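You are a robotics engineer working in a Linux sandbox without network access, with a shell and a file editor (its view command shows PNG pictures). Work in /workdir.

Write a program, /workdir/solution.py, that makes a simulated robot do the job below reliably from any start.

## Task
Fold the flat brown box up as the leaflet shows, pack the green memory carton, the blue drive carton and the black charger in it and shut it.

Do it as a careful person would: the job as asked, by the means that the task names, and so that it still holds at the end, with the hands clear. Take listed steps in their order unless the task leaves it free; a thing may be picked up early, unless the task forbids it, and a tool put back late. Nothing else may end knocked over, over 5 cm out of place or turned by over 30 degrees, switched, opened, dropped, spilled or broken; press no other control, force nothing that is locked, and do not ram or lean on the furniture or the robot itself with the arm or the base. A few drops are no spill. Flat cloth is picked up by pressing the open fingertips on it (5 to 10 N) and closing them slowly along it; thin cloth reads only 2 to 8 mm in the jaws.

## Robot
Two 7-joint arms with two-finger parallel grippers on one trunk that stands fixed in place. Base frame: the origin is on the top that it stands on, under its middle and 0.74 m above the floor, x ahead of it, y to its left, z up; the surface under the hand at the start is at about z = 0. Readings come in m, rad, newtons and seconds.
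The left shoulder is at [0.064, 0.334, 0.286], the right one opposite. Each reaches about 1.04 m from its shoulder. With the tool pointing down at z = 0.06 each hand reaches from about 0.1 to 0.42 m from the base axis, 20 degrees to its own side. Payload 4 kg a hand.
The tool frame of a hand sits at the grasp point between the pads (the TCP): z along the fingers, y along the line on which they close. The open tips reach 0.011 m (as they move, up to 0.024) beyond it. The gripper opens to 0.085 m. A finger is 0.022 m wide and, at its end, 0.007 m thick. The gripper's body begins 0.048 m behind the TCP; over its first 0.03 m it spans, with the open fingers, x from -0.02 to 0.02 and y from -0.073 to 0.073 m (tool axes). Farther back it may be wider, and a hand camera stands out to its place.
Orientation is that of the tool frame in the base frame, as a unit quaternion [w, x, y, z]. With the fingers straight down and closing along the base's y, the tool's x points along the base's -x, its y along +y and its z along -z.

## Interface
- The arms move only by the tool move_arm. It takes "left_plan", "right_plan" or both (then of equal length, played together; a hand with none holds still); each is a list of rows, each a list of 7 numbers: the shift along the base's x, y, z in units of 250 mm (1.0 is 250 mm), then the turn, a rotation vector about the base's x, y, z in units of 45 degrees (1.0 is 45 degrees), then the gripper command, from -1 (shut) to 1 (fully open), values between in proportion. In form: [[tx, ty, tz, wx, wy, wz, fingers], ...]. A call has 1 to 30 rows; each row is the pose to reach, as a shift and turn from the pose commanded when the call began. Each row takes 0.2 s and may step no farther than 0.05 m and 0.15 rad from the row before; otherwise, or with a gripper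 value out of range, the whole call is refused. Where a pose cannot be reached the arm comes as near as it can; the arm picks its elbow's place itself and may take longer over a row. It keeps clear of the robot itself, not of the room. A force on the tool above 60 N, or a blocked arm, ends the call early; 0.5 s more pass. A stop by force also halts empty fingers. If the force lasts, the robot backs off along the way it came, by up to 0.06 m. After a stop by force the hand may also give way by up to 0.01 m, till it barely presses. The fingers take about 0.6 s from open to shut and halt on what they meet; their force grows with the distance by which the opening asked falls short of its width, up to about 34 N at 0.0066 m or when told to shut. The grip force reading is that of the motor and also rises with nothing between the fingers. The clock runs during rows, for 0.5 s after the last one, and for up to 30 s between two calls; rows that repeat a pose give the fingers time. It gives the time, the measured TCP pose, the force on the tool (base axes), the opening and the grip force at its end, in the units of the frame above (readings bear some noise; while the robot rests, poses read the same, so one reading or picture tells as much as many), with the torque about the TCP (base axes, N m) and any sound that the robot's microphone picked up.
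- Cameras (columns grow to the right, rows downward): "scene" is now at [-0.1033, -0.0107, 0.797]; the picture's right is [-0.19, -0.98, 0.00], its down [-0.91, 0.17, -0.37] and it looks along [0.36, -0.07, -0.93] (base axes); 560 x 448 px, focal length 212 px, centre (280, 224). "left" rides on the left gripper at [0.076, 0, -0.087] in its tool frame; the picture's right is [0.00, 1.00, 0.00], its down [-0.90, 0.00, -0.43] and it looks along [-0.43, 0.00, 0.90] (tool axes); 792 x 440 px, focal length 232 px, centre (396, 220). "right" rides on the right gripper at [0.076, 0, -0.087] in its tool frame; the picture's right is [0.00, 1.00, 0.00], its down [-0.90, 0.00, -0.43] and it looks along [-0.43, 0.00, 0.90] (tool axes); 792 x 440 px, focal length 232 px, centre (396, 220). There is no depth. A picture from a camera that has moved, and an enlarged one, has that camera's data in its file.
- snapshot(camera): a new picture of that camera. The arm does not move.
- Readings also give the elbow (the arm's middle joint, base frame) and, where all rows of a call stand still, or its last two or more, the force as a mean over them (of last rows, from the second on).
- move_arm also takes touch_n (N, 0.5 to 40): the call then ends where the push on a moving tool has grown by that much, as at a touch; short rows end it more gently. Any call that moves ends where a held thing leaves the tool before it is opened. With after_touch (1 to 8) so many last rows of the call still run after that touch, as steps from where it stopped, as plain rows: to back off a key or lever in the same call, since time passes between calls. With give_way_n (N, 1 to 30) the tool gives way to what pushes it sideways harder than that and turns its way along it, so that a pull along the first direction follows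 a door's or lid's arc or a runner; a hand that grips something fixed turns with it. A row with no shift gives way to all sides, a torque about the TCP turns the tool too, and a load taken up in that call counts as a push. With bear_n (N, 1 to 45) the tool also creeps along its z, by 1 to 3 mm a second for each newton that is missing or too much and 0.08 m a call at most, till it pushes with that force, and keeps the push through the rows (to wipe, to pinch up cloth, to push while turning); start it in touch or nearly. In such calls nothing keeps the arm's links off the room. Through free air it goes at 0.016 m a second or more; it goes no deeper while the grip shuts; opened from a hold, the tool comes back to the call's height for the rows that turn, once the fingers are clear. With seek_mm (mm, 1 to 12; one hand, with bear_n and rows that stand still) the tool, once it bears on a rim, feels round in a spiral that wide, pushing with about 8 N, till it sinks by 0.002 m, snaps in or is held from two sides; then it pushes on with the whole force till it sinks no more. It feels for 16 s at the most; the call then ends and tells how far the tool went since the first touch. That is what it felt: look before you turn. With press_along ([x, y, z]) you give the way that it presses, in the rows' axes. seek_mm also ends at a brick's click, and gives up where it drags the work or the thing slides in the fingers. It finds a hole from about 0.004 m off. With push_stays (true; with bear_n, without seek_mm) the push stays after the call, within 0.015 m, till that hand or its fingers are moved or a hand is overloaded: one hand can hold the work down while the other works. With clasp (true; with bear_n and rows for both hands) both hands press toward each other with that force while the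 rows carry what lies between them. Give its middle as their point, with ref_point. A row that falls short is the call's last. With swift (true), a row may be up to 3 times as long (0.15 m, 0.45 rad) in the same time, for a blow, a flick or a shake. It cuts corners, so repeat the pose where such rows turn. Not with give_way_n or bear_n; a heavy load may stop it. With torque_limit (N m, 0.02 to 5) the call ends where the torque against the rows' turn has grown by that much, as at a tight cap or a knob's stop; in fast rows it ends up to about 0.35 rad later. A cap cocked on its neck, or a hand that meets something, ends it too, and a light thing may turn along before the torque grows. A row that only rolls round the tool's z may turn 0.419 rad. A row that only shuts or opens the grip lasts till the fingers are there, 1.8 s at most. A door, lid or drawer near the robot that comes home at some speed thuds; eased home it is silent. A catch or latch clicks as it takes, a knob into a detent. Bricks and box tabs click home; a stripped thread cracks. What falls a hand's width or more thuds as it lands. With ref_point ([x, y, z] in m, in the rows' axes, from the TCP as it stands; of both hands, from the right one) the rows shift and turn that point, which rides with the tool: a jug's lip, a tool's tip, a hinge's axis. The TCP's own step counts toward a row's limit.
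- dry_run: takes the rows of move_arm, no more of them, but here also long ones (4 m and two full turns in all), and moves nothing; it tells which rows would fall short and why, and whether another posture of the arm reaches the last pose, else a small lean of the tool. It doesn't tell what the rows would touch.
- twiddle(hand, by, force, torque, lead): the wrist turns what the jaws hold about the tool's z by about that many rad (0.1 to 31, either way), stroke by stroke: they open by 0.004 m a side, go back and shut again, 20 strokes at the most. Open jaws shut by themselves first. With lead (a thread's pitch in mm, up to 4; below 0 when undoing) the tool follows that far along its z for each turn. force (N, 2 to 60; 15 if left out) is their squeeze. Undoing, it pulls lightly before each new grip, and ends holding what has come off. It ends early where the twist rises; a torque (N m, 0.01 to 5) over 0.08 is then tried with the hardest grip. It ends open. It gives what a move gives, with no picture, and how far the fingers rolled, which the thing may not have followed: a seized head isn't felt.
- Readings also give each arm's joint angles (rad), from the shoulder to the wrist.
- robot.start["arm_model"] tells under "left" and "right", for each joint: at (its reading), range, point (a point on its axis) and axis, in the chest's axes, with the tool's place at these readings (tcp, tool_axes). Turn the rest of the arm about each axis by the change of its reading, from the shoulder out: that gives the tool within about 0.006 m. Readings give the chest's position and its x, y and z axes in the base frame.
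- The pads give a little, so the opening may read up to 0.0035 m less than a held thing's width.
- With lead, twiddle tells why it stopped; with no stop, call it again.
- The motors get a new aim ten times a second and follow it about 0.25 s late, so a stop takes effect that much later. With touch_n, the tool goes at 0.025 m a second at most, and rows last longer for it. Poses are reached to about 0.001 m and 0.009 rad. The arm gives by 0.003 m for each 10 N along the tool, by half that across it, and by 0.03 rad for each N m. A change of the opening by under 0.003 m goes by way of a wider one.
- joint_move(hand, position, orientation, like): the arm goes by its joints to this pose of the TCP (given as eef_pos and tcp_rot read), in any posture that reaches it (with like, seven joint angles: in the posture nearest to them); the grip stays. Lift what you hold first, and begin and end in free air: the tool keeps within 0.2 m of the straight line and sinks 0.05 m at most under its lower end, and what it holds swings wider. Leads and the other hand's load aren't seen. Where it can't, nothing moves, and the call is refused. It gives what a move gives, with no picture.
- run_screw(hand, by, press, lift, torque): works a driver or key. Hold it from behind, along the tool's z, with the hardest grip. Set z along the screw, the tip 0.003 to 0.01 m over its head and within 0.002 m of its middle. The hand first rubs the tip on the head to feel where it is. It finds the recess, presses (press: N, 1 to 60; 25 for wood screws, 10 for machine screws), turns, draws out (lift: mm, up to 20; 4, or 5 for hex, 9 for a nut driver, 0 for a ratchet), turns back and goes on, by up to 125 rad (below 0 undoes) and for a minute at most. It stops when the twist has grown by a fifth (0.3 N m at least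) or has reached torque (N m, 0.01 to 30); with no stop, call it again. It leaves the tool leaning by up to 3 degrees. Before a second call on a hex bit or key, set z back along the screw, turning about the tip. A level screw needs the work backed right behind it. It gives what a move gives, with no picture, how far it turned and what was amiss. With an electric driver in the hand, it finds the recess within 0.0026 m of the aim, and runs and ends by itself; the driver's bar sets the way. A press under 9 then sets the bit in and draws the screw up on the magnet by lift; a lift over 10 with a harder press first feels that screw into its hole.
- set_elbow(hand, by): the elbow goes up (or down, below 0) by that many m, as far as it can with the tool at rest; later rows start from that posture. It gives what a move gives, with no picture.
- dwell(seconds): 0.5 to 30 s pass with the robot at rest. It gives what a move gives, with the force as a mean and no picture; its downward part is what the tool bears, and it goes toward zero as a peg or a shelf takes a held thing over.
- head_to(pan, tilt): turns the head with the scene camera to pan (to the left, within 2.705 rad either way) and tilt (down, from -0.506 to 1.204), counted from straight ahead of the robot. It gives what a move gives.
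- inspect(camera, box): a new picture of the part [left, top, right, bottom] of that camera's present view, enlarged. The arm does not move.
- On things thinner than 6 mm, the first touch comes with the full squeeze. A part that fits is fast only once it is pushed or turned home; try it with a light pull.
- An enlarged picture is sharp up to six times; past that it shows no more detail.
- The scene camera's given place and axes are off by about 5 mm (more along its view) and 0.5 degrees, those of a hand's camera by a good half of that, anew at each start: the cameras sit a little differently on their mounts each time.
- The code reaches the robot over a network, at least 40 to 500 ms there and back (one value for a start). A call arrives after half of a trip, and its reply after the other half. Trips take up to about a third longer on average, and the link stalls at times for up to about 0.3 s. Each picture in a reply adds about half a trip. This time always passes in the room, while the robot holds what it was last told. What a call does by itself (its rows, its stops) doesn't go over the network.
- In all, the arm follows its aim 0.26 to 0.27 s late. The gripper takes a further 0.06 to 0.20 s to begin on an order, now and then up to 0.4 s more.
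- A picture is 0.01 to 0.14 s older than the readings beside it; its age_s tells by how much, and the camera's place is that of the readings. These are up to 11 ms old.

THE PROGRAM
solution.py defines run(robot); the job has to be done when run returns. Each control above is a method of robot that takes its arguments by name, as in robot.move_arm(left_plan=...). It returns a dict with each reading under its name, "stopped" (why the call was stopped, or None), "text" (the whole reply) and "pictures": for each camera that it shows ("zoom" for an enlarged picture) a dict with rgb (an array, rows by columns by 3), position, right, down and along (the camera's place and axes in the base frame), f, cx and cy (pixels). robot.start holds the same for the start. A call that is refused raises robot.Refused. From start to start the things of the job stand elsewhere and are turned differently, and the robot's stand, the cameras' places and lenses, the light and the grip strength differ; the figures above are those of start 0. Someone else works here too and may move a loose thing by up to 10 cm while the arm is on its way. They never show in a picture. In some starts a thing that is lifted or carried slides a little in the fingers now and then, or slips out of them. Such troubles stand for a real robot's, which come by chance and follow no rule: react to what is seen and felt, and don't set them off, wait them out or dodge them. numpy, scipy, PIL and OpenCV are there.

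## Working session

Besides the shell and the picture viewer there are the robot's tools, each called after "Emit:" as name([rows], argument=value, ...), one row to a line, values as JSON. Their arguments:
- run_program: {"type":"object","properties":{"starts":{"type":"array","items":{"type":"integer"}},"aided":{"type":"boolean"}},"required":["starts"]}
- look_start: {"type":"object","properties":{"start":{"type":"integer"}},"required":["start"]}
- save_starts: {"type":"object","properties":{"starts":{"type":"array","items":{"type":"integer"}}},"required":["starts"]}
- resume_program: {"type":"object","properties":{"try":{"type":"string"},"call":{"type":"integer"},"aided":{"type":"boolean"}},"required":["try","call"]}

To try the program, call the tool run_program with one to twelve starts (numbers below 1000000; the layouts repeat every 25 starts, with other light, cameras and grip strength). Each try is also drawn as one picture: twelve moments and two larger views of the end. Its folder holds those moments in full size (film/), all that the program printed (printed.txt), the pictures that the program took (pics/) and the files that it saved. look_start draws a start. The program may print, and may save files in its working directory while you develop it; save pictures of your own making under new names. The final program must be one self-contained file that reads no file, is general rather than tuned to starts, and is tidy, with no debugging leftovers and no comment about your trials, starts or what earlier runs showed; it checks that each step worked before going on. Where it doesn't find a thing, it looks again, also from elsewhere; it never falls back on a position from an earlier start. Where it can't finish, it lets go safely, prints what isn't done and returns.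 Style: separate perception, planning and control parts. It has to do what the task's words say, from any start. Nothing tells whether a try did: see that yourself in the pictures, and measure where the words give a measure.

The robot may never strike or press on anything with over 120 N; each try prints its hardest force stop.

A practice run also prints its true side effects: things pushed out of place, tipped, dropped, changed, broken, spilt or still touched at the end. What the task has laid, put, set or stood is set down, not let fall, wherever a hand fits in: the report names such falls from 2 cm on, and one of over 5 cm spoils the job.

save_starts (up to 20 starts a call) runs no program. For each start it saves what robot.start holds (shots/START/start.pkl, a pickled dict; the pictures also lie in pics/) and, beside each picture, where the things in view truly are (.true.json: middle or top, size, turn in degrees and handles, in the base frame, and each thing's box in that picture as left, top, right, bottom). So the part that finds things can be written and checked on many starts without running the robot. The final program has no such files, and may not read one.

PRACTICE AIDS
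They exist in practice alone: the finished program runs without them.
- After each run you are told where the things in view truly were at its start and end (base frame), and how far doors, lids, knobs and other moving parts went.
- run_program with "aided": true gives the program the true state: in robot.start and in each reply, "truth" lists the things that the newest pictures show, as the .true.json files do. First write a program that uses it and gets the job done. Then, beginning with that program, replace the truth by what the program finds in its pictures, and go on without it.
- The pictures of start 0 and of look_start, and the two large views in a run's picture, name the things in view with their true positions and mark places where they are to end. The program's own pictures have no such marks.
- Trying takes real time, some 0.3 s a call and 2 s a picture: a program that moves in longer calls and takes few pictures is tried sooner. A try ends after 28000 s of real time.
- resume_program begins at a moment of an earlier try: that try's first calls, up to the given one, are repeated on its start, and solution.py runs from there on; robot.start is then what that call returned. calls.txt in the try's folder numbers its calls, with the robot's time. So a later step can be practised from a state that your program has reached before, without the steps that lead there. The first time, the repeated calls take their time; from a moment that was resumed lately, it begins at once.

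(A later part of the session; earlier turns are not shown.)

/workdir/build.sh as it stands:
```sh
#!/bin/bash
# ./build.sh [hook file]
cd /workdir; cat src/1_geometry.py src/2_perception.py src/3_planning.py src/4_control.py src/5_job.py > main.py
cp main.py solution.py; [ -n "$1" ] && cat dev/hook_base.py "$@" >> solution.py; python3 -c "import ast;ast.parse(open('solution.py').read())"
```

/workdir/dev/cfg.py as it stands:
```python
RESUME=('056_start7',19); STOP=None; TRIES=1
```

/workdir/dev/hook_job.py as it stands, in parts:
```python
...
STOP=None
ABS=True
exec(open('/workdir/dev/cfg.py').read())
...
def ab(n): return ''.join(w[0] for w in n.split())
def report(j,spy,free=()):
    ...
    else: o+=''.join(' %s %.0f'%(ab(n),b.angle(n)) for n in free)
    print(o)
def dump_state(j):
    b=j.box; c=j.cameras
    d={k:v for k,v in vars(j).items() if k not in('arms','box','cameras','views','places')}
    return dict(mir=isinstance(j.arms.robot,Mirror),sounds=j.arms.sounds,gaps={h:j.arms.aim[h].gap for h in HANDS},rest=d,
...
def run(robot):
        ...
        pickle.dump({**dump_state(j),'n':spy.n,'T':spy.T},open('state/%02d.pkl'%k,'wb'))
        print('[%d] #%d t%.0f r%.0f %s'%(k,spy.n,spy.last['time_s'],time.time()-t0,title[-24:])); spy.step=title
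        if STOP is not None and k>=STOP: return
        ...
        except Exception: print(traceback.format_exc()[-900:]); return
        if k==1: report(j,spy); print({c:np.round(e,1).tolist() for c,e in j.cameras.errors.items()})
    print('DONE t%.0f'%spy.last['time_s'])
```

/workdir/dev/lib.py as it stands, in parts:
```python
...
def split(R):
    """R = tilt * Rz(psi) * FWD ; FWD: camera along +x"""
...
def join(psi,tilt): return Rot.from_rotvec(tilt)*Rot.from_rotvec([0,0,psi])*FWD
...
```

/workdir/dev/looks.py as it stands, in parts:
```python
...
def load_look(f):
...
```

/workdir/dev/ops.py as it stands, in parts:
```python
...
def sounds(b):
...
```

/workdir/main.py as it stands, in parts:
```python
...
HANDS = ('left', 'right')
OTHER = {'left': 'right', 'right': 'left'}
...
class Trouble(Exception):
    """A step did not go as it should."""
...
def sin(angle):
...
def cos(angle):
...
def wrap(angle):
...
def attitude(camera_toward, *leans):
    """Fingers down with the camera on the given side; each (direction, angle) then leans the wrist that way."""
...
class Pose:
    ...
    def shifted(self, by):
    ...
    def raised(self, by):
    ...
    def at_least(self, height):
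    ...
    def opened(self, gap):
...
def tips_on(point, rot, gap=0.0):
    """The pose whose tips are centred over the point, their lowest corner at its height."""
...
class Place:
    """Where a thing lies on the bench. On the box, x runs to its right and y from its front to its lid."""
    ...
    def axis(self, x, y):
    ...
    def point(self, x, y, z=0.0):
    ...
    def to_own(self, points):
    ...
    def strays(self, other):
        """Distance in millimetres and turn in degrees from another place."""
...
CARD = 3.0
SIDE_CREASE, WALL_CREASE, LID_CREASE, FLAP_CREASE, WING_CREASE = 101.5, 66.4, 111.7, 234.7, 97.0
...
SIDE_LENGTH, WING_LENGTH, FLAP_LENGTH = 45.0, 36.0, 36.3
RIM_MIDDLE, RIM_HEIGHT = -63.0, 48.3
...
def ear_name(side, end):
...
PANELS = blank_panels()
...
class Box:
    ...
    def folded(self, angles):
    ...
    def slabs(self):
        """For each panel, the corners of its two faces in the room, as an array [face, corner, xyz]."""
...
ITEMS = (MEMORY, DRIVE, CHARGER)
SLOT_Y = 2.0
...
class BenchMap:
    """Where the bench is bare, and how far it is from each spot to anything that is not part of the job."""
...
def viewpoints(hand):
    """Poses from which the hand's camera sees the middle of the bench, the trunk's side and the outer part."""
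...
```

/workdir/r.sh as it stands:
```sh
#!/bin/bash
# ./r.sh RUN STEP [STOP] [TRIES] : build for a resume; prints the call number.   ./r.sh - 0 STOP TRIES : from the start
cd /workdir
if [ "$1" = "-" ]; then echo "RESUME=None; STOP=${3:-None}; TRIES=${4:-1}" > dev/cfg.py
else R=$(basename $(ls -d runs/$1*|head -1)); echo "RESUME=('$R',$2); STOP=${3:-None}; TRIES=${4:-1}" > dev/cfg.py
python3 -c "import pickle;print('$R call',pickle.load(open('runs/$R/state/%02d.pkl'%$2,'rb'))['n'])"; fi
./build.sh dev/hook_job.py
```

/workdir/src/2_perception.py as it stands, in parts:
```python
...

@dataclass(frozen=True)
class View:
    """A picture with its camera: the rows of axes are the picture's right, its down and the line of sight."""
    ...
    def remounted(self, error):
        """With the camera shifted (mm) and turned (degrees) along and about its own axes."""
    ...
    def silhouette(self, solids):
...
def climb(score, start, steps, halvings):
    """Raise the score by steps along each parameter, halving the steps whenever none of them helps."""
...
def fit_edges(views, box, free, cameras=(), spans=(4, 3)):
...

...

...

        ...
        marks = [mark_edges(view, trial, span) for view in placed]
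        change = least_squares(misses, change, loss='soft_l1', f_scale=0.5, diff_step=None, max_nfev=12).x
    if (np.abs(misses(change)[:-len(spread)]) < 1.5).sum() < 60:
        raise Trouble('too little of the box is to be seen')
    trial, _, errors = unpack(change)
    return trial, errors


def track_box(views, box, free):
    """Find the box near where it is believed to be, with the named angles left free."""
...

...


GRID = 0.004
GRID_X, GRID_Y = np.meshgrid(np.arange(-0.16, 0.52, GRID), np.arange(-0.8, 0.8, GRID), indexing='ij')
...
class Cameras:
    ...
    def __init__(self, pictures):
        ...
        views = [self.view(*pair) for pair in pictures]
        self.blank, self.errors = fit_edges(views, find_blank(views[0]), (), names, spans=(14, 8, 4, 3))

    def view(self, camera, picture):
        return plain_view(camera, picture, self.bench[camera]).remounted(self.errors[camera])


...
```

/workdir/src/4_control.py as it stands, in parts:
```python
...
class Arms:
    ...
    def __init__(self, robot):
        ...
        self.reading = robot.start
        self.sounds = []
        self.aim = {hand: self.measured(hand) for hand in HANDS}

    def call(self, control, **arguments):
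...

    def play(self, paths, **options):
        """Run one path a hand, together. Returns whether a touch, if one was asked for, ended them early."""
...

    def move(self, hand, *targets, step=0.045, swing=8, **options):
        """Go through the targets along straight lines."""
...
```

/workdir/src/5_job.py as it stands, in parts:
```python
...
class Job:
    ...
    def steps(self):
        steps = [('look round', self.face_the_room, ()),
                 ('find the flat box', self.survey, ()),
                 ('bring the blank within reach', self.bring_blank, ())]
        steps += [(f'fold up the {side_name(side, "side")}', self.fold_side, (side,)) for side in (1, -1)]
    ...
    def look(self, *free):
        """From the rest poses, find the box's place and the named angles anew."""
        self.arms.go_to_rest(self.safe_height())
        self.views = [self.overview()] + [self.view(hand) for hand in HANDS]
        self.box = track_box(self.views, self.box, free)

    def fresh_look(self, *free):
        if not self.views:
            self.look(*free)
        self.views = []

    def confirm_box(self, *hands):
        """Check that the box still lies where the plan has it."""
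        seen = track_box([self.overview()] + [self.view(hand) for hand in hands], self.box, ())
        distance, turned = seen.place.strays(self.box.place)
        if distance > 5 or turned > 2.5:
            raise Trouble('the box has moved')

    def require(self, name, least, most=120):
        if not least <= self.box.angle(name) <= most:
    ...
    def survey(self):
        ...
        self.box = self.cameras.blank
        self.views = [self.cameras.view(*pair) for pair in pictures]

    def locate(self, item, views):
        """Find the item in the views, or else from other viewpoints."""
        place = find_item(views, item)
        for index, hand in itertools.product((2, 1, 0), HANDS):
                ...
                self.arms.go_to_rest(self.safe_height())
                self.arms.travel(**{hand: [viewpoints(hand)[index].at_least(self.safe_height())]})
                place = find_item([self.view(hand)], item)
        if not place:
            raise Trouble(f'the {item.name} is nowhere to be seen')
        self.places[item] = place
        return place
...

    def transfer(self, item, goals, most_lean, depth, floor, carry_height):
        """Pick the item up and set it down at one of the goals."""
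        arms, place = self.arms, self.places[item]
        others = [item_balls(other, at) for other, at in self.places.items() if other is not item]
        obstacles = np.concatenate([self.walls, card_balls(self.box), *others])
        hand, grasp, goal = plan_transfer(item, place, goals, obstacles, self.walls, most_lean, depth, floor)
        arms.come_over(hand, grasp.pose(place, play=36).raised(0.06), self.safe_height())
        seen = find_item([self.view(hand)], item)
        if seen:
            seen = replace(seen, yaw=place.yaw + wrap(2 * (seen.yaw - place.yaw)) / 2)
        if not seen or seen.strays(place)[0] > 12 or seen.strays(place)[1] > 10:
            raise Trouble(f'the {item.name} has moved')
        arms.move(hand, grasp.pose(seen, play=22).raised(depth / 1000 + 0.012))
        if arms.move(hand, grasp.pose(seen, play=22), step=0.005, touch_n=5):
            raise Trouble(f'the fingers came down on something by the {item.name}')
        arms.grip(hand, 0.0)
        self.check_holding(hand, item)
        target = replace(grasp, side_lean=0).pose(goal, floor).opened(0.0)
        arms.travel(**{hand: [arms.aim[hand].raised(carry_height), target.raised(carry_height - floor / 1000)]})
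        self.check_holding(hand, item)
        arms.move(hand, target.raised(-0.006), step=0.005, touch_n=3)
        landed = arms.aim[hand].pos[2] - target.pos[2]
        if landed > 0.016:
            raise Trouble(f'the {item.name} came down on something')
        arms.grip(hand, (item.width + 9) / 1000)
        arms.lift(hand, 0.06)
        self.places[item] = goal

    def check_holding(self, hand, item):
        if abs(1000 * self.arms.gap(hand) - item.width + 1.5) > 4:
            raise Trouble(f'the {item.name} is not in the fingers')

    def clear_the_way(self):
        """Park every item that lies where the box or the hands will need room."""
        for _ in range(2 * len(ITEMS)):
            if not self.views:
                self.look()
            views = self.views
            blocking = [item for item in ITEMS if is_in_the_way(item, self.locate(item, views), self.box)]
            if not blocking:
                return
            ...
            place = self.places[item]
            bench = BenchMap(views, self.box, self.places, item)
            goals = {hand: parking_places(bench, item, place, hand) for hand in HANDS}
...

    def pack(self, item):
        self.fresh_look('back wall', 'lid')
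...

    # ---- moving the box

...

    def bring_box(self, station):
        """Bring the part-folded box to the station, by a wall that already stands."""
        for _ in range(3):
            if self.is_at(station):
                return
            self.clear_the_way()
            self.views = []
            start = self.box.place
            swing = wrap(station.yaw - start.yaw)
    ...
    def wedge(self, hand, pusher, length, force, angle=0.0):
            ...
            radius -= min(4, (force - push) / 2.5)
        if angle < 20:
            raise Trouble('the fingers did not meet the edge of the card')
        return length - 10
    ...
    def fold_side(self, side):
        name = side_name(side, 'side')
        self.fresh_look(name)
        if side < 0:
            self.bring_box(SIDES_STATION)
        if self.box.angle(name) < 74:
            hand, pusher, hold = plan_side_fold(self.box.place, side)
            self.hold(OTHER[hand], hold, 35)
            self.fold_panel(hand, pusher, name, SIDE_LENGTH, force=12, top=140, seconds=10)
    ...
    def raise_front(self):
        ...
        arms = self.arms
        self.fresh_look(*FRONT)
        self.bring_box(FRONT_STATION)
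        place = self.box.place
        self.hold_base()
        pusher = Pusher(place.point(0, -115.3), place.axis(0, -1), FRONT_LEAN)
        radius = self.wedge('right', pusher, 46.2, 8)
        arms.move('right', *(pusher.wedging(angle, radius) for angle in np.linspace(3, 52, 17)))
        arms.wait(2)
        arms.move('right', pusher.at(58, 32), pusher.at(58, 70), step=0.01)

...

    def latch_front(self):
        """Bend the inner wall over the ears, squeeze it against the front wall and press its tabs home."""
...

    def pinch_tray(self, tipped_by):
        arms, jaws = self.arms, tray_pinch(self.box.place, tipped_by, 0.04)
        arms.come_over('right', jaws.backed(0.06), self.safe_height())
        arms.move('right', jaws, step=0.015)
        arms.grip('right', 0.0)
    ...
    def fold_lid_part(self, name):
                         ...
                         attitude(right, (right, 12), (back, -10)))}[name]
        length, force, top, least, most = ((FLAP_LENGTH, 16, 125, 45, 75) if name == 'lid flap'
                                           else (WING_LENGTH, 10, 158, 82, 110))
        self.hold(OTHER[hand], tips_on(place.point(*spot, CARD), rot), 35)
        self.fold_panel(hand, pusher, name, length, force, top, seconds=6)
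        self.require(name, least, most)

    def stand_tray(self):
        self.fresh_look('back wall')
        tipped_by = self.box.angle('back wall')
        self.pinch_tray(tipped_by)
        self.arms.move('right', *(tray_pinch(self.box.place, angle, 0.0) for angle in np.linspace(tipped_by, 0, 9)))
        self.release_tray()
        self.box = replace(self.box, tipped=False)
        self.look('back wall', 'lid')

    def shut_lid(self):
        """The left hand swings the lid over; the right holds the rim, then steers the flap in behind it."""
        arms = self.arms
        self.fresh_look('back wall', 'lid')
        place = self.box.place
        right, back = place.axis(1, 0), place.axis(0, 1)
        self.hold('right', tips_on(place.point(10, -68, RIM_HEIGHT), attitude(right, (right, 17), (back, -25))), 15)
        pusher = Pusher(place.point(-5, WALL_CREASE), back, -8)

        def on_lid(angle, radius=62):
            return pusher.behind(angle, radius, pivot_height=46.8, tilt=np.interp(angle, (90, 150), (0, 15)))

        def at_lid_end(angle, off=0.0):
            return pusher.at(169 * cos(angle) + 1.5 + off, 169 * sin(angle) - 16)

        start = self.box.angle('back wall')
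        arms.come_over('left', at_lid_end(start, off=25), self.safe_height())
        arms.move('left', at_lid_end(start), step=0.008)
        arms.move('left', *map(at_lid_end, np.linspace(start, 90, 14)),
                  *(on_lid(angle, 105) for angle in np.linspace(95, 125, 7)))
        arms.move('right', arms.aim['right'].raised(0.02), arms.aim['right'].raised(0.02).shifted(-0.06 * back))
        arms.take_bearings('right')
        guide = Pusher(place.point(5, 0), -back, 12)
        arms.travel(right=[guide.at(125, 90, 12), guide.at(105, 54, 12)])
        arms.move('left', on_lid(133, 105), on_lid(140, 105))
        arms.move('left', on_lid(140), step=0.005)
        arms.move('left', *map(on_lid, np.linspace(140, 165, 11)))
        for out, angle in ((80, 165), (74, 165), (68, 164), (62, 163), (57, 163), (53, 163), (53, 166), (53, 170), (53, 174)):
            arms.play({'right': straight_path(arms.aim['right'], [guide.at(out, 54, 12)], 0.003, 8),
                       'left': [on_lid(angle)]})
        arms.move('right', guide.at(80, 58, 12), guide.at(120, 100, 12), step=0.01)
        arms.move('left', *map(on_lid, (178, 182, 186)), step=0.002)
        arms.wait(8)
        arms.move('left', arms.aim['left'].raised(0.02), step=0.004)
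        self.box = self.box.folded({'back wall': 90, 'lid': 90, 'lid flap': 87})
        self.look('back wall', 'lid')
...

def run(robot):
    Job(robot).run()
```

View /tmp/v.png

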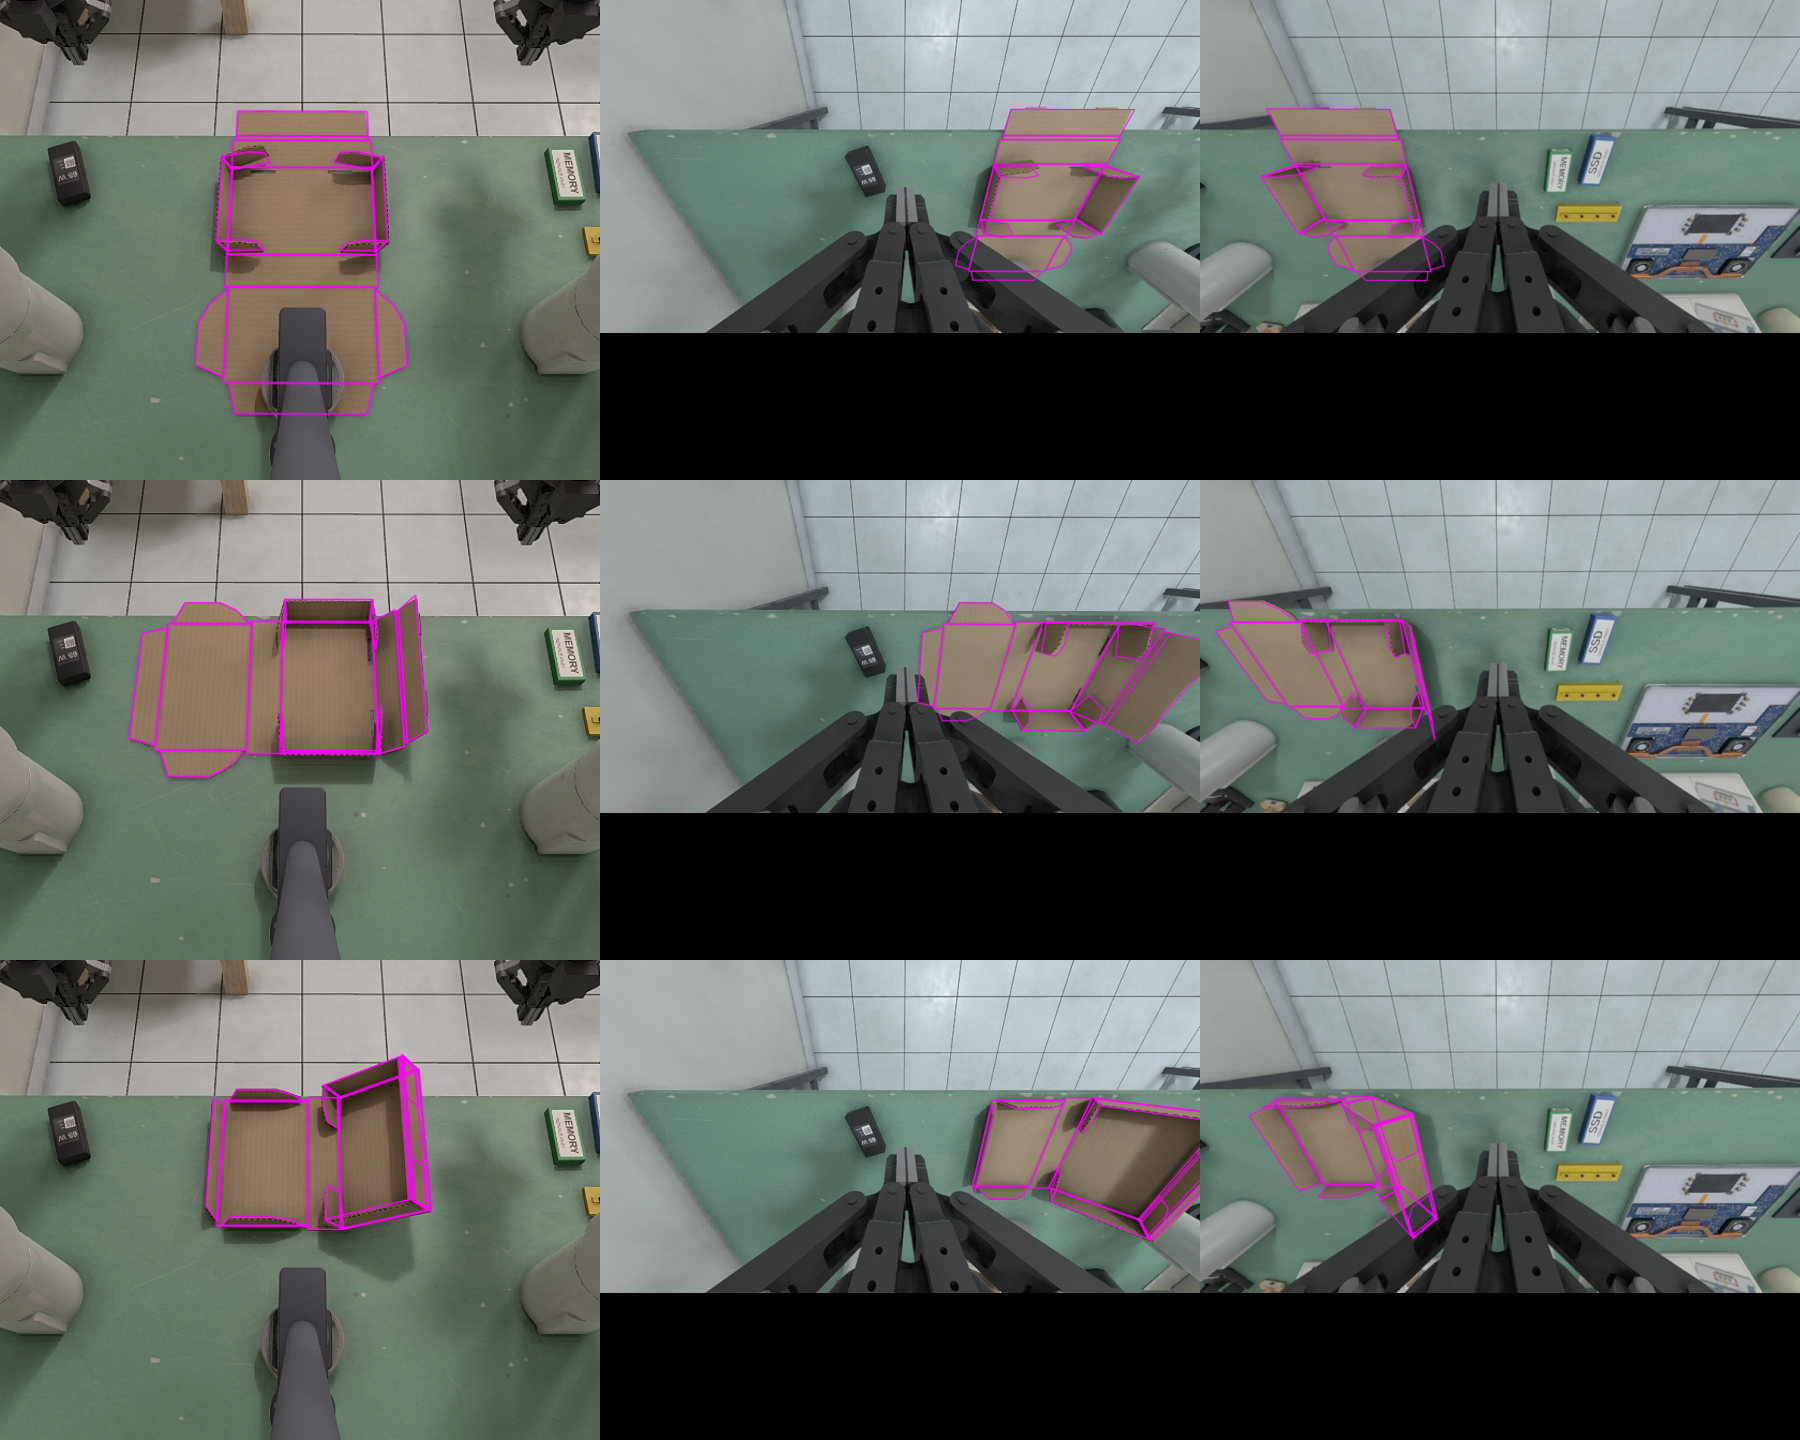

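```bash
cd /workdir && python3 - <<'E'
p='src/2_perception.py'; s=open(p).read()
a=s.index("def track_box"); b=s.index("GRID = 0.004")
s=s[:a]+'''GOOD_FIT, POOR_FIT = 0.008, 0.05


def mismatch(views, box):
    """The share of the pixels along the box's outline that show card outside it or bench inside it."""
    near, far = np.ones((7, 7), np.uint8), np.ones((19, 19), np.uint8)
    wrong = total = 0
    for view in views:
        shape = view.silhouette(box.slabs().values())
        outside, inside = cv2.dilate(shape, far) > cv2.dilate(shape, near), cv2.erode(shape, near) > cv2.erode(shape, far)
        wrong += (view.colours.card & outside).sum() + (view.colours.bench & inside).sum()
        total += np.count_nonzero(view.colours.votes[outside | inside])
    return wrong / total if total > 1000 else 1.0


def settle_place(views, box):
    change, _ = climb(lambda change: cover(views, varied(box, change, ())), (0, 0, 0), (12, 12, 4), 2)
    return varied(box, change, ())


def settle_angles(views, box, names, pitch):
    """Try the named angles together through their whole range; where the pictures can't tell, they stay."""
    ranges = [(box.angle(name), *range(0, 111, pitch)) for name in names]
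    trials = [box.folded(dict(zip(names, angles))) for angles in itertools.product(*ranges)]
    return max(trials, key=lambda trial: cover(views, trial)
               - 1.5 * sum(abs(trial.angle(name) - box.angle(name)) for name in names))


def box_guesses(views, box, free):
    """Fits of the box: first near to what is believed, then with all folds free, then from other places."""
    def fitted(box, chains):
        for names in chains:
            box = settle_angles(views, box, names, 5 if len(names) == 1 else 10)
        box = settle_place(views, box)
        for name in dict.fromkeys(itertools.chain(*chains)):
            box = settle_angles(views, box, [name], 5)
        return fit_edges(views, box, list(dict.fromkeys(itertools.chain(*chains))))[0]

    named = [[name] for name in free]
    every = [['front wall', 'inner wall'], ['back wall', 'lid']] + [[name] for name in PANELS if name != 'base']
    yield fitted(box, named)
    yield fitted(settle_place(views, box), named)
    yield fitted(box, every)
    if box.angle('back wall') > 10:
        yield fitted(replace(box, tipped=not box.tipped), named + [['back wall']])
    starts = itertools.product((-70, 0, 70), (-70, 0, 70), (-30, 0, 30))
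    box = max((settle_place(views, varied(box, start, ())) for start in starts), key=lambda trial: cover(views, trial))
    yield fitted(box, named)
    yield fitted(box, every)


def track_box(views, box, free):
    """The box as the views show it, starting from what is believed and with the named angles left free."""
    fits = []
    for guess in box_guesses(views, box, free):
        fits.append((mismatch(views, guess), guess))
        if fits[-1][0] < GOOD_FIT:
            return guess
    misfit, guess = min(fits, key=lambda fit: fit[0] + GOOD_FIT * fits.index(fit) / 2)
    if misfit > POOR_FIT:
        raise Trouble('the box does not look as it should')
    return guess


'''+s[b:]
s=s.replace('''    if (np.abs(misses(change)[:-len(spread)]) < 1.5).sum() < 60:
        raise Trouble('too little of the box is to be seen')
''','')
s=s.replace("loss='soft_l1', f_scale=0.5, diff_step=None, max_nfev=12","loss='soft_l1', f_scale=0.5, max_nfev=12")
s=s.replace('''spans=(14, 8, 4, 3))
''','''spans=(14, 8, 4, 3))
        if any(mismatch([view.remounted(self.errors[view.camera])], self.blank) > 4 * GOOD_FIT for view in views[:1]) \\
                or mismatch([view.remounted(self.errors[view.camera]) for view in views], self.blank) > 2 * GOOD_FIT:
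            raise Trouble('the pictures of the flat box do not agree')
''')
s=s.replace('''        if any(mismatch([view.remounted(self.errors[view.camera])], self.blank) > 4 * GOOD_FIT for view in views[:1]) \\
                or mismatch(''','''        if mismatch(''')
open(p,'w').write(s)

p='src/4_control.py'; s=open(p).read()
a=s.index("    def play(self"); b=s.index("    def move(self")
s=s[:a]+'''    def is_carrying(self, hand):
        return self.aim[hand].gap == 0 and self.gap(hand) > 0.016

    def play(self, paths, **options):
        """Run one path a hand, together. Returns whether a touch, if one was asked for, ended them early.

        Card that slides off the fingers also stops the robot; the paths then go on from where it stands.
        """
        restarts = 0 if any(map(self.is_carrying, paths)) else 8
        while any(paths.values()):
            length = min(max(map(len, paths.values())), 30)
            part = {hand: (path + (path[-1:] or [self.aim[hand]]) * length)[:length] for hand, path in paths.items()}
            plans = {f'{hand}_plan': self.rows(hand, path) for hand, path in part.items()}
            stopped = self.call('move_arm', **plans, **options)['stopped']
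            for hand, path in part.items():
                self.aim[hand] = path[-1]
                if stopped or 'bear_n' in options:
                    self.take_bearings(hand)
            if not stopped:
                paths = {hand: path[length:] for hand, path in paths.items()}
            elif 'left the tool' in stopped and restarts:
                row = re.search(r'row (\\d+)', stopped)
                row = min(max(int(row.group(1)), 1), length) if row else 1
                paths = {hand: straight_path(self.aim[hand], [part[hand][row - 1]], 0.045, 8) + path[row:]
                         for hand, path in paths.items()}
                restarts -= 1
            elif 'touch_n' in options and 'left the tool' not in stopped:
                return True
            else:
                raise Trouble(f'a move was stopped: {stopped}')
        return False

'''+s[b:]
open(p,'w').write(s)

p='src/5_job.py'; s=open(p).read()
a=s.index("    def confirm_box"); b=s.index("    def require")
s=s[:a]+'''    def confirm_box(self, *hands):
        """Check that the box still lies where the plan has it."""
        seen = next(box_guesses([self.overview()] + [self.view(hand) for hand in hands], self.box, ()))
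        distance, turned = seen.place.strays(self.box.place)
        if distance > 5 or turned > 2.5:
            raise Trouble('the box has moved')

'''+s[b:]
a=s.index("    def transfer"); b=s.index("    def clear_the_way")
s=s[:a]+'''    def transfer(self, item, goals, most_lean, depth, floor, carry_height):
        """Pick the item up and set it down at one of the goals; if that fails, put it back."""
        arms, place = self.arms, self.places[item]
        others = [item_balls(other, at) for other, at in self.places.items() if other is not item]
        obstacles = np.concatenate([self.walls, card_balls(self.box), *others])
        hand, grasp, goal = plan_transfer(item, place, goals, obstacles, self.walls, most_lean, depth, floor)
        self.take(hand, grasp, place)
        origin = arms.aim[hand]
        try:
            self.set_down(hand, replace(grasp, side_lean=0).pose(goal, floor), carry_height)
        except Trouble:
            if arms.is_carrying(hand):
                self.set_down(hand, origin.opened(item.width / 1000), carry_height)
            raise
        self.places[item] = goal

    def take(self, hand, grasp, place):
        """Look at the item from close by, and grip it."""
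        arms, item = self.arms, grasp.item
        arms.come_over(hand, grasp.pose(place, play=36).raised(0.06), self.safe_height())
        seen = find_item([self.view(hand)], item)
        if seen:
            seen = replace(seen, yaw=place.yaw + wrap(2 * (seen.yaw - place.yaw)) / 2)
        if not seen or seen.strays(place)[0] > 12 or seen.strays(place)[1] > 10:
            raise Trouble(f'the {item.name} is not where it was')
        arms.move(hand, grasp.pose(seen, play=22).raised(grasp.depth / 1000 + 0.012))
        if arms.move(hand, grasp.pose(seen, play=22), step=0.005, touch_n=5):
            raise Trouble(f'the fingers came down on something by the {item.name}')
        arms.grip(hand, 0.0)
        if abs(1000 * arms.gap(hand) - item.width + 1.5) > 4:
            raise Trouble(f'the {item.name} is not square in the fingers')

    def set_down(self, hand, pose, height):
        """Carry the held item over the pose, lower it till it touches, and let it go."""
        arms, holding = self.arms, pose.opened(0.0)
        arms.travel(**{hand: [arms.aim[hand].at_least(pose.pos[2] + height), holding.raised(height)]})
        if not arms.is_carrying(hand):
            raise Trouble('the item has slipped out of the fingers')
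        arms.move(hand, holding.raised(-0.006), step=0.005, touch_n=3)
        if arms.aim[hand].pos[2] > pose.pos[2] + 0.016:
            raise Trouble('the item came down on something')
        arms.grip(hand, pose.gap + 0.009)
        arms.lift(hand, 0.06)

'''+s[b:]
a=s.index("    def pack(self"); b=s.index("    # ---- moving the box")
s=s[:a]+'''    def is_packed(self, item):
        seen = find_item(self.views, item, CARD)
        if seen:
            self.places[item] = seen
        return bool(seen) and lies_in_slot(item, seen, self.box.place)

    def pack(self, item):
        self.fresh_look('back wall', 'lid')
        if self.is_packed(item):
            return
        self.bring_box(LID_STATION, slack=30)
        place = self.locate(item, self.views)
        self.views = []
        slot = self.box.place.point(item.slot, SLOT_Y)
        goals = [(0.0, Place(slot[0], slot[1], self.box.place.yaw))]
        over_lid = self.box.place.to_own(place.point(0, 0))[1] > WALL_CREASE
        self.transfer(item, dict.fromkeys(HANDS, goals), most_lean=20, depth=PACKING_DEPTH, floor=CARD,
                      carry_height=self.safe_height() - 0.03 if over_lid else 0.062)
        self.look('back wall', 'lid')
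        if not self.is_packed(item):
            raise Trouble(f'the {item.name} does not lie in its place')

'''+s[b:]
s=s.replace('''    def fresh_look(self, *free):
        if not self.views:
            self.look(*free)
        self.views = []
''','''    def fresh_look(self, *free):
        """Look, unless nothing has been moved since the last look."""
        if not self.views:
            self.look(*free)
''')
s=s.replace("def bring_box(self, station):","def bring_box(self, station, slack=12):").replace('''            if self.is_at(station):
                return
            self.clear_the_way()
            self.views = []
            start''','''            if self.is_at(station, slack):
                return
            self.clear_the_way()
            self.views = []
            start''')
s=s.replace('''            if not self.views:
                self.look()
            views = self.views
            blocking = [item for item in ITEMS if is_in_the_way(item, self.locate(item, views), self.box)]
''','''            self.fresh_look()
            views = self.views
            blocking = [item for item in ITEMS if is_in_the_way(item, self.locate(item, views), self.box)
                        and not lies_in_slot(item, self.places[item], self.box.place)]
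''')
s=s.replace("        if angle < 20:\n","        if angle < 5:\n")
s=s.replace("""        self.bring_box(SIDES_STATION)
        hand, at, hold""","""        self.bring_box(SIDES_STATION, slack=20)
        hand, at, hold""")
s=s.replace("""            self.bring_box(SIDES_STATION)
        if self.box""","""            self.bring_box(SIDES_STATION)
        else:
            self.bring_blank()
        if self.box""")
s=s.replace("""                 ('find the flat box', self.survey, ()),
                 ('bring the blank within reach', self.bring_blank, ())]""","""                 ('find the flat box', self.survey, ()),
                 ('clear the bench', self.clear_the_way, ())]""")
# front
s=s.replace("""        self.fresh_look(*FRONT)
        self.bring_box(FRONT_STATION)
        place = self.box.place
        self.hold_base()
        pusher = Pusher(place.point(0, -115.3), place.axis(0, -1), FRONT_LEAN)
        radius = self.wedge('right', pusher, 46.2, 8)
""","""        self.fresh_look(*FRONT)
        self.bring_box(FRONT_STATION)
        if self.box.angle('front wall') > 35:
            return
        place = self.box.place
        self.hold_base()
        pusher = Pusher(place.point(0, -115.3), place.axis(0, -1), FRONT_LEAN)
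        radius = self.wedge('right', pusher, 46.2, 8, min(sum(map(self.box.angle, FRONT)), 20))
""")
a=s.index("    def latch_front"); b=s.index("    def pinch_tray")
s=s[:a]+'''    def bend_inner_wall(self):
        """Push the top of the raised front inward and down over the ears."""
        arms, place = self.arms, self.box.place

        def finger(y, z):
            return front_jaws(place, y - 6.5 * cos(22), z - 6.5 * sin(22), 22, 0.0)

        arms.come_over('right', finger(-145, 66), self.safe_height())
        arms.move('right', finger(-90, 72), step=0.01)
        bend = ((-60, 76), (-45, 73), (-40, 66), (-42, 58), (-45, 52), (-47, 46), (-50, 41))
        arms.move('right', *(finger(y, z) for y, z in bend), step=0.004)
        arms.wait(4)
        arms.move('right', *(finger(y, z) for y, z in ((-52, 62), (-75, 85), (-110, 100), (-140, 100))), step=0.012)

    def roll_inner_wall(self):
        """One pad stands the front wall up while the other rolls the inner wall down and squeezes it home."""
        arms, place, gap = self.arms, self.box.place, 0.04
        arms.come_over('right', outer_pad(place, -140, 29, 48, gap), self.safe_height())
        walls = [(-WALL_CREASE - 36 * cos(wall) - 1.5 * sin(wall), 1.5 + 36 * sin(wall) - 1.5 * cos(wall), 48)
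                 for wall in (55, 75, 91)]
        roll = [(-110, 29, 48), *walls] + [(-67, z, tilt) for z, tilt in
                                           ((36, 30), (36, 15), (36, 5), (27, 5), (20, 3), (14, 0), (8, 0))]
        arms.move('right', *(outer_pad(place, *way, gap) for way in roll), step=0.005, swing=4)
        for z, gap in ((8, 0.03), (13, 0.03), (13, 0.022), (16, 0.022), (16, 0.014)):
            arms.move('right', outer_pad(place, -67, z, 0, gap), step=0.006)
        for z, gap in ((18, 0.014), (20, 0.01), (22, 0.01)):
            arms.move('right', outer_pad(place, -67, z, 0, gap).opened(0.0), step=0.006)
        arms.wait(2)
        if arms.gap('right') > 0.013:
            raise Trouble('the inner wall did not come up against the front wall')
        arms.grip('right', 0.03)
        arms.lift('right', 0.06)

    def tabs_are_home(self):
        return self.arms.sounds.count('click') >= 2

    def press_wall_top(self):
        """Press on the rim, in its middle and if need be over each tab."""
        arms, place = self.arms, self.box.place
        for x in (0, 45, -45):
            def finger(z):
                return front_jaws(place, RIM_MIDDLE, z, 0, 0.0).shifted(place.axis(x / 1000, 0))

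            arms.come_over('right', finger(66), 0.08)
            for z in np.arange(54, 35, -3):
                arms.move('right', finger(z), step=0.003)
                if arms.force('right')[2] > 24:
                    break
            arms.lift('right', 0.04)
            if self.tabs_are_home():
                return

    def latch_front(self):
        self.raise_front()
        self.hold_base()
        if self.box.angle('inner wall') + self.box.angle('wall top') < 90:
            self.bend_inner_wall()
        if self.box.angle('front wall') < 84:
            self.roll_inner_wall()
        self.press_wall_top()
        self.arms.lift('left', 0.06)
        self.box = self.box.folded(dict.fromkeys(FRONT + SIDES + [ear_name(side, -1) for side in (-1, 1)], 90))
        self.look('front wall')
        if not self.tabs_are_home():
            raise Trouble('the tabs did not click home')
        self.require('front wall', 84)
        self.latched = True

'''+s[b:]
s=s.replace("""        arms, jaws = self.arms, tray_pinch(self.box.place, tipped_by, 0.04)
""","""        arms, jaws = self.arms, tray_pinch(self.box.place, tipped_by, 0.04)
        self.views = []
""")
s=s.replace("(FLAP_LENGTH, 16, 125, 45, 75)","(FLAP_LENGTH, 16, 117, 45, 80)")
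s=s.replace("""        self.hold(OTHER[hand], tips_on(place.point(*spot, CARD), rot), 35)
        self.fold_panel(hand, pusher, name, length, force, top, seconds=6)
""","""        if self.box.angle(name) < least:
            self.hold(OTHER[hand], tips_on(place.point(*spot, CARD), rot), 35)
            self.fold_panel(hand, pusher, name, length, force, top, seconds=6)
""")
s=s.replace("""        self.fresh_look(name)
        place = self.box.place
        right, back""","""        self.fresh_look(name)
        place = self.box.place
        right, back""")
s=s.replace("""        tipped_by = self.box.angle('back wall')
        self.pinch_tray(tipped_by)
        self.arms.move('right', *(tray_pinch(self.box.place, angle, 0.0) for angle in np.linspace(tipped_by, 0, 9)))
        self.release_tray()
        self.box = replace(self.box, tipped=False)
        self.look('back wall', 'lid')
""","""        if self.box.tipped:
            tipped_by = self.box.angle('back wall')
            self.pinch_tray(tipped_by)
            self.arms.move('right', *(tray_pinch(self.box.place, angle, 0.0) for angle in np.linspace(tipped_by, 0, 9)))
            self.release_tray()
            self.box = replace(self.box, tipped=False)
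            self.look('back wall', 'lid')
        if self.box.tipped:
            raise Trouble('the tray has tipped up again')
""")
a=s.index("    def shut_lid"); b=s.index("def run(robot)")
s=s[:a]+'''    def shut_lid(self):
        """The left hand swings the lid over; the right holds the rim, then steers the flap in behind it."""
        arms = self.arms
        self.fresh_look('back wall', 'lid')
        self.bring_box(LID_STATION, slack=30)
        place, wall, lid = self.box.place, self.box.angle('back wall'), self.box.angle('lid')
        right, back = place.axis(1, 0), place.axis(0, 1)
        guide, upright = Pusher(place.point(5, 0), -back, 12), max(lid, 33)
        self.views = []
        if lid < 25:
            self.hold('right', tips_on(place.point(10, -68, RIM_HEIGHT), attitude(right, (right, 17), (back, -25))), 15)
        arms.come_over('left', behind_lid(place, wall, lid).shifted(0.025 * back), self.safe_height())
        arms.move('left', behind_lid(place, wall, lid), step=0.008)
        arms.move('left', *(behind_lid(place, angle, lid) for angle in np.linspace(wall, 90, 14)),
                  *(behind_lid(place, 90, angle) for angle in np.linspace(lid, upright, 8)))
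        if lid < 25:
            arms.move('right', arms.aim['right'].raised(0.02), arms.aim['right'].raised(0.02).shifted(-0.06 * back))
            arms.take_bearings('right')
        arms.travel(right=[guide.at(125, 90, 12), guide.at(105, 54, 12)])
        arms.move('left', *(behind_lid(place, 90, angle) for angle in np.linspace(upright, max(upright, 50), 4)))
        arms.move('left', *(behind_lid(place, 90, angle, 62) for angle in np.linspace(max(upright, 50), 75, 11)), step=0.005)
        for out, angle in ((80, 75), (74, 75), (68, 74), (62, 73), (57, 73), (53, 73), (53, 76), (53, 80), (53, 84)):
            arms.play({'right': straight_path(arms.aim['right'], [guide.at(out, 54, 12)], 0.003, 8),
                       'left': [behind_lid(place, 90, angle, 62)]})
        arms.move('right', guide.at(80, 58, 12), guide.at(120, 100, 12), step=0.01)
        arms.move('left', *(behind_lid(place, 90, angle, 62) for angle in (88, 92, 96)), step=0.002)
        arms.wait(8)
        arms.move('left', arms.aim['left'].raised(0.02), step=0.004)
        self.box = self.box.folded({'back wall': 90, 'lid': 90, 'lid flap': 87})
        self.look('back wall', 'lid')
        self.require('back wall', 84)
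        self.require('lid', 84)


'''+s[b:]
s=s.replace("""            self.clear_the_way()
            station = SIDES""","""            self.clear_the_way()
            station = SIDES""")
open(p,'w').write(s)

p='src/3_planning.py'; s=open(p).read()
s=s.replace('''@dataclass(frozen=True)
class Grasp:''','''def behind_lid(place, wall, lid, radius=107):
    """Shut fingers against the outside of the lid: at its far end while it hangs over them, then at the radius."""
    pusher, slope = Pusher(place.point(-5, WALL_CREASE), place.axis(0, 1), -8), wall + lid
    out, up = (LID_CREASE - WALL_CREASE) * np.array([cos(wall), sin(wall)]) + (0, CARD / 2)
    if slope < 90:
        length = FLAP_CREASE - LID_CREASE
        return pusher.at(out + length * cos(slope) + CARD / 2, up + length * sin(slope) - 16)
    return pusher.at(out + radius * cos(slope) + CARD / 2 * sin(slope), up + radius * sin(slope) - CARD / 2 * cos(slope),
                     np.interp(slope, (90, 150), (0, 15)))


@dataclass(frozen=True)
class Grasp:''')
s+='''

def lies_in_slot(item, place, box_place):
    """Whether the item lies in the box, near enough to its slot to leave room for the others."""
    corners = box_place.to_own(item.corners(place, 0))
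    return (np.abs(corners[:, 0] - item.slot).max() < item.width / 2 + 7
            and np.abs(corners[:, 1] - SLOT_Y).max() < item.length / 2 + 8)
'''
open(p,'w').write(s)
E
./r.sh - 0 None 3; cat > /tmp/t5.py <<'E'
import sys; sys.path.insert(0,'/workdir/dev')
from looks import *
def show(b,tb):
    return '%.0f/%.1f '%b.place.strays(tb.place)+' '.join('%s %.0f/%.0f'%(''.join(w[0] for w in n.split()),b.angle(n),tb.angle(n)) for n in tb.angles if abs(b.angle(n)-tb.angle(n))>8)
for f,prev in (('055_start7/v/0128',None),('057_start7/v/0469',None),('056_start7/v/0499','056_start7/v/0468')):
    V,P,b,free,tb,T,st=load_look('runs/%s.look'%f)
    if prev: b=load_look('runs/%s.look'%prev)[2].folded({'back wall':90,'lid':90,'lid flap':87})
    t0=time.time(); r=track_box(V,b,free); print(f,show(r,tb),'%.3f %.1fs'%(mismatch(V,r),time.time()-t0),r.tipped)
for f in ('0075','0127','0199','0245','0286','0468'):
    V,P,b,free,tb,T,st=load_look('runs/056_start7/v/%s.look'%f)
    for ch in ((0,0,0),(90,30,25),(-60,-80,-35)):
        t0=time.time(); r=track_box(V,varied(b,ch,()),free); print(f,ch,show(r,tb),'%.3f %.1fs'%(mismatch(V,r),time.time()-t0))
E
python3 /tmp/t5.py
```

```text
055_start7/v/0128 1/0.3  0.000 9.3s False
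057_start7/v/0469 2/0.4 iw 14/58 wt 90/48 0.001 11.6s False
056_start7/v/0499 1/0.3 wt 101/88 0.000 12.0s False
0075 (0, 0, 0) 1/0.3  0.000 0.3s
0075 (90, 30, 25) 1/0.3  0.000 0.7s
0075 (-60, -80, -35) 1/0.3  0.000 0.9s
0127 (0, 0, 0) 1/0.3  0.000 0.6s
0127 (90, 30, 25) 1/0.3  0.000 0.8s
0127 (-60, -80, -35) 1/0.3  0.000 0.9s
0199 (0, 0, 0) 1/0.2 rfe 86/74 0.000 0.7s
0199 (90, 30, 25) 1/0.2 rfe 86/74 0.000 1.3s
0199 (-60, -80, -35) 1/0.2 rfe 86/74 0.000 1.6s
0245 (0, 0, 0) 1/0.2  0.001 1.5s
0245 (90, 30, 25) 1/0.2  0.001 1.4s
0245 (-60, -80, -35) 1/0.2  0.001 1.2s
0286 (0, 0, 0) 1/0.0  0.001 0.4s
0286 (90, 30, 25) 1/0.0  0.001 27.6s
0286 (-60, -80, -35) 1/0.0  0.001 1.2s
0468 (0, 0, 0) 1/0.4  0.000 1.1s
0468 (90, 30, 25) 1/0.4  0.000 1.8s
0468 (-60, -80, -35) 1/0.4  0.000 1.6s
```

```bash
cd /workdir && python3 - <<'E'
import re
p='src/4_control.py'; s=open(p).read()
s=s.replace("        self.sounds = []\n","        self.sounds = []\n        self.moves = 0\n")
s=s.replace("            stopped = self.call('move_arm', **plans, **options)['stopped']\n","            stopped = self.call('move_arm', **plans, **options)['stopped']\n            self.moves += 1\n")
open(p,'w').write(s)
p='src/5_job.py'; s=open(p).read()
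s=s.replace("        self.views = []\n        self.places","        self.views, self.looked_after = [], None\n        self.places")
s=re.sub(r"\n +self\.views = \[\]\n","\n",s)
s=s.replace("""        self.box = track_box(self.views, self.box, free)
""","""        self.box = track_box(self.views, self.box, free)
        self.looked_after = self.arms.moves
""")
s=s.replace("        if not self.views:\n            self.look(*free)","        if self.looked_after != self.arms.moves:\n            self.look(*free)")
s=s.replace("        self.views = [self.cameras.view(*pair) for pair in pictures]\n","        self.views, self.looked_after = [self.cameras.view(*pair) for pair in pictures], arms.moves\n")
s=s.replace("""                self.arms.go_to_rest(self.safe_height())
                self.arms.travel(**{hand: [viewpoints(hand)[index].at_least(self.safe_height())]})
                place = find_item([self.view(hand)], item)
""","""                self.arms.travel(**{hand: [viewpoints(hand)[index].at_least(self.safe_height())]})
                self.views.append(self.view(hand))
                self.arms.go_to_rest(self.safe_height())
                place = find_item(self.views[-1:], item)
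""")
s=s.replace("def locate(self, item, views):","def locate(self, item):").replace("place = find_item(views, item)","place = find_item(self.views, item)").replace('"""Find the item in the views, or','"""Find the item in the last views, or')
s=s.replace("            views = self.views\n","").replace("self.locate(item, views)","self.locate(item)").replace("self.locate(item, self.views)","self.locate(item)").replace("BenchMap(views,","BenchMap(self.views,")
s=s.replace("""        arms = self.arms
        for hand in HANDS:
            try:""","""        arms, self.looked_after = self.arms, None
        for hand in HANDS:
            try:""")
open(p,'w').write(s)
p='dev/hook_job.py'; s=open(p).read()
s=s.replace("not in('arms','box','cameras','views','places')","not in('arms','box','cameras','views','places','looked_after')")
s=s.replace("ABS=True","ABS=False")
s=s.replace("    print(o)\n","    open('looks.txt','a').write(o+'\\n'); open('log.txt','a').write(o+'\\n')\n")
s=s.replace("print('[%d] #%d t%.0f r%.0f %s'%(k,spy.n,spy.last['time_s'],time.time()-t0,title[-24:])); spy.step=title","spy.step=title; print('[%d #%d]'%(k,spy.n),end='')\n        for f in('looks.txt','log.txt'): open(f,'a').write('[%d] #%d t%.0f r%.0f %s\\n'%(k,spy.n,spy.last['time_s'],time.time()-t0,title))")
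s=s.replace("; print({c:np.round(e,1).tolist() for c,e in j.cameras.errors.items()})","")
s=s.replace("print('DONE t%.0f'%spy.last['time_s'])","print('DONE t%.0f r%.0f'%(spy.last['time_s'],time.time()-t0),{ab(n):v['now'] for n,v in spy.T.items() if n in('lid','back wall','lid flap','inner wall')})")
open(p,'w').write(s)
E
grep -n "self.views" src/5_job.py; ./r.sh - 0 None 3
```

```text
18:        self.views, self.looked_after = [], None
71:        self.views = [self.overview()] + [self.view(hand) for hand in HANDS]
72:        self.box = track_box(self.views, self.box, free)
114:        self.views, self.looked_after = [self.cameras.view(*pair) for pair in pictures], arms.moves
118:        place = find_item(self.views, item)
122:                self.views.append(self.view(hand))
124:                place = find_item(self.views[-1:], item)
206:            bench = BenchMap(self.views, self.box, self.places, item)
212:        seen = find_item(self.views, item, CARD)
```

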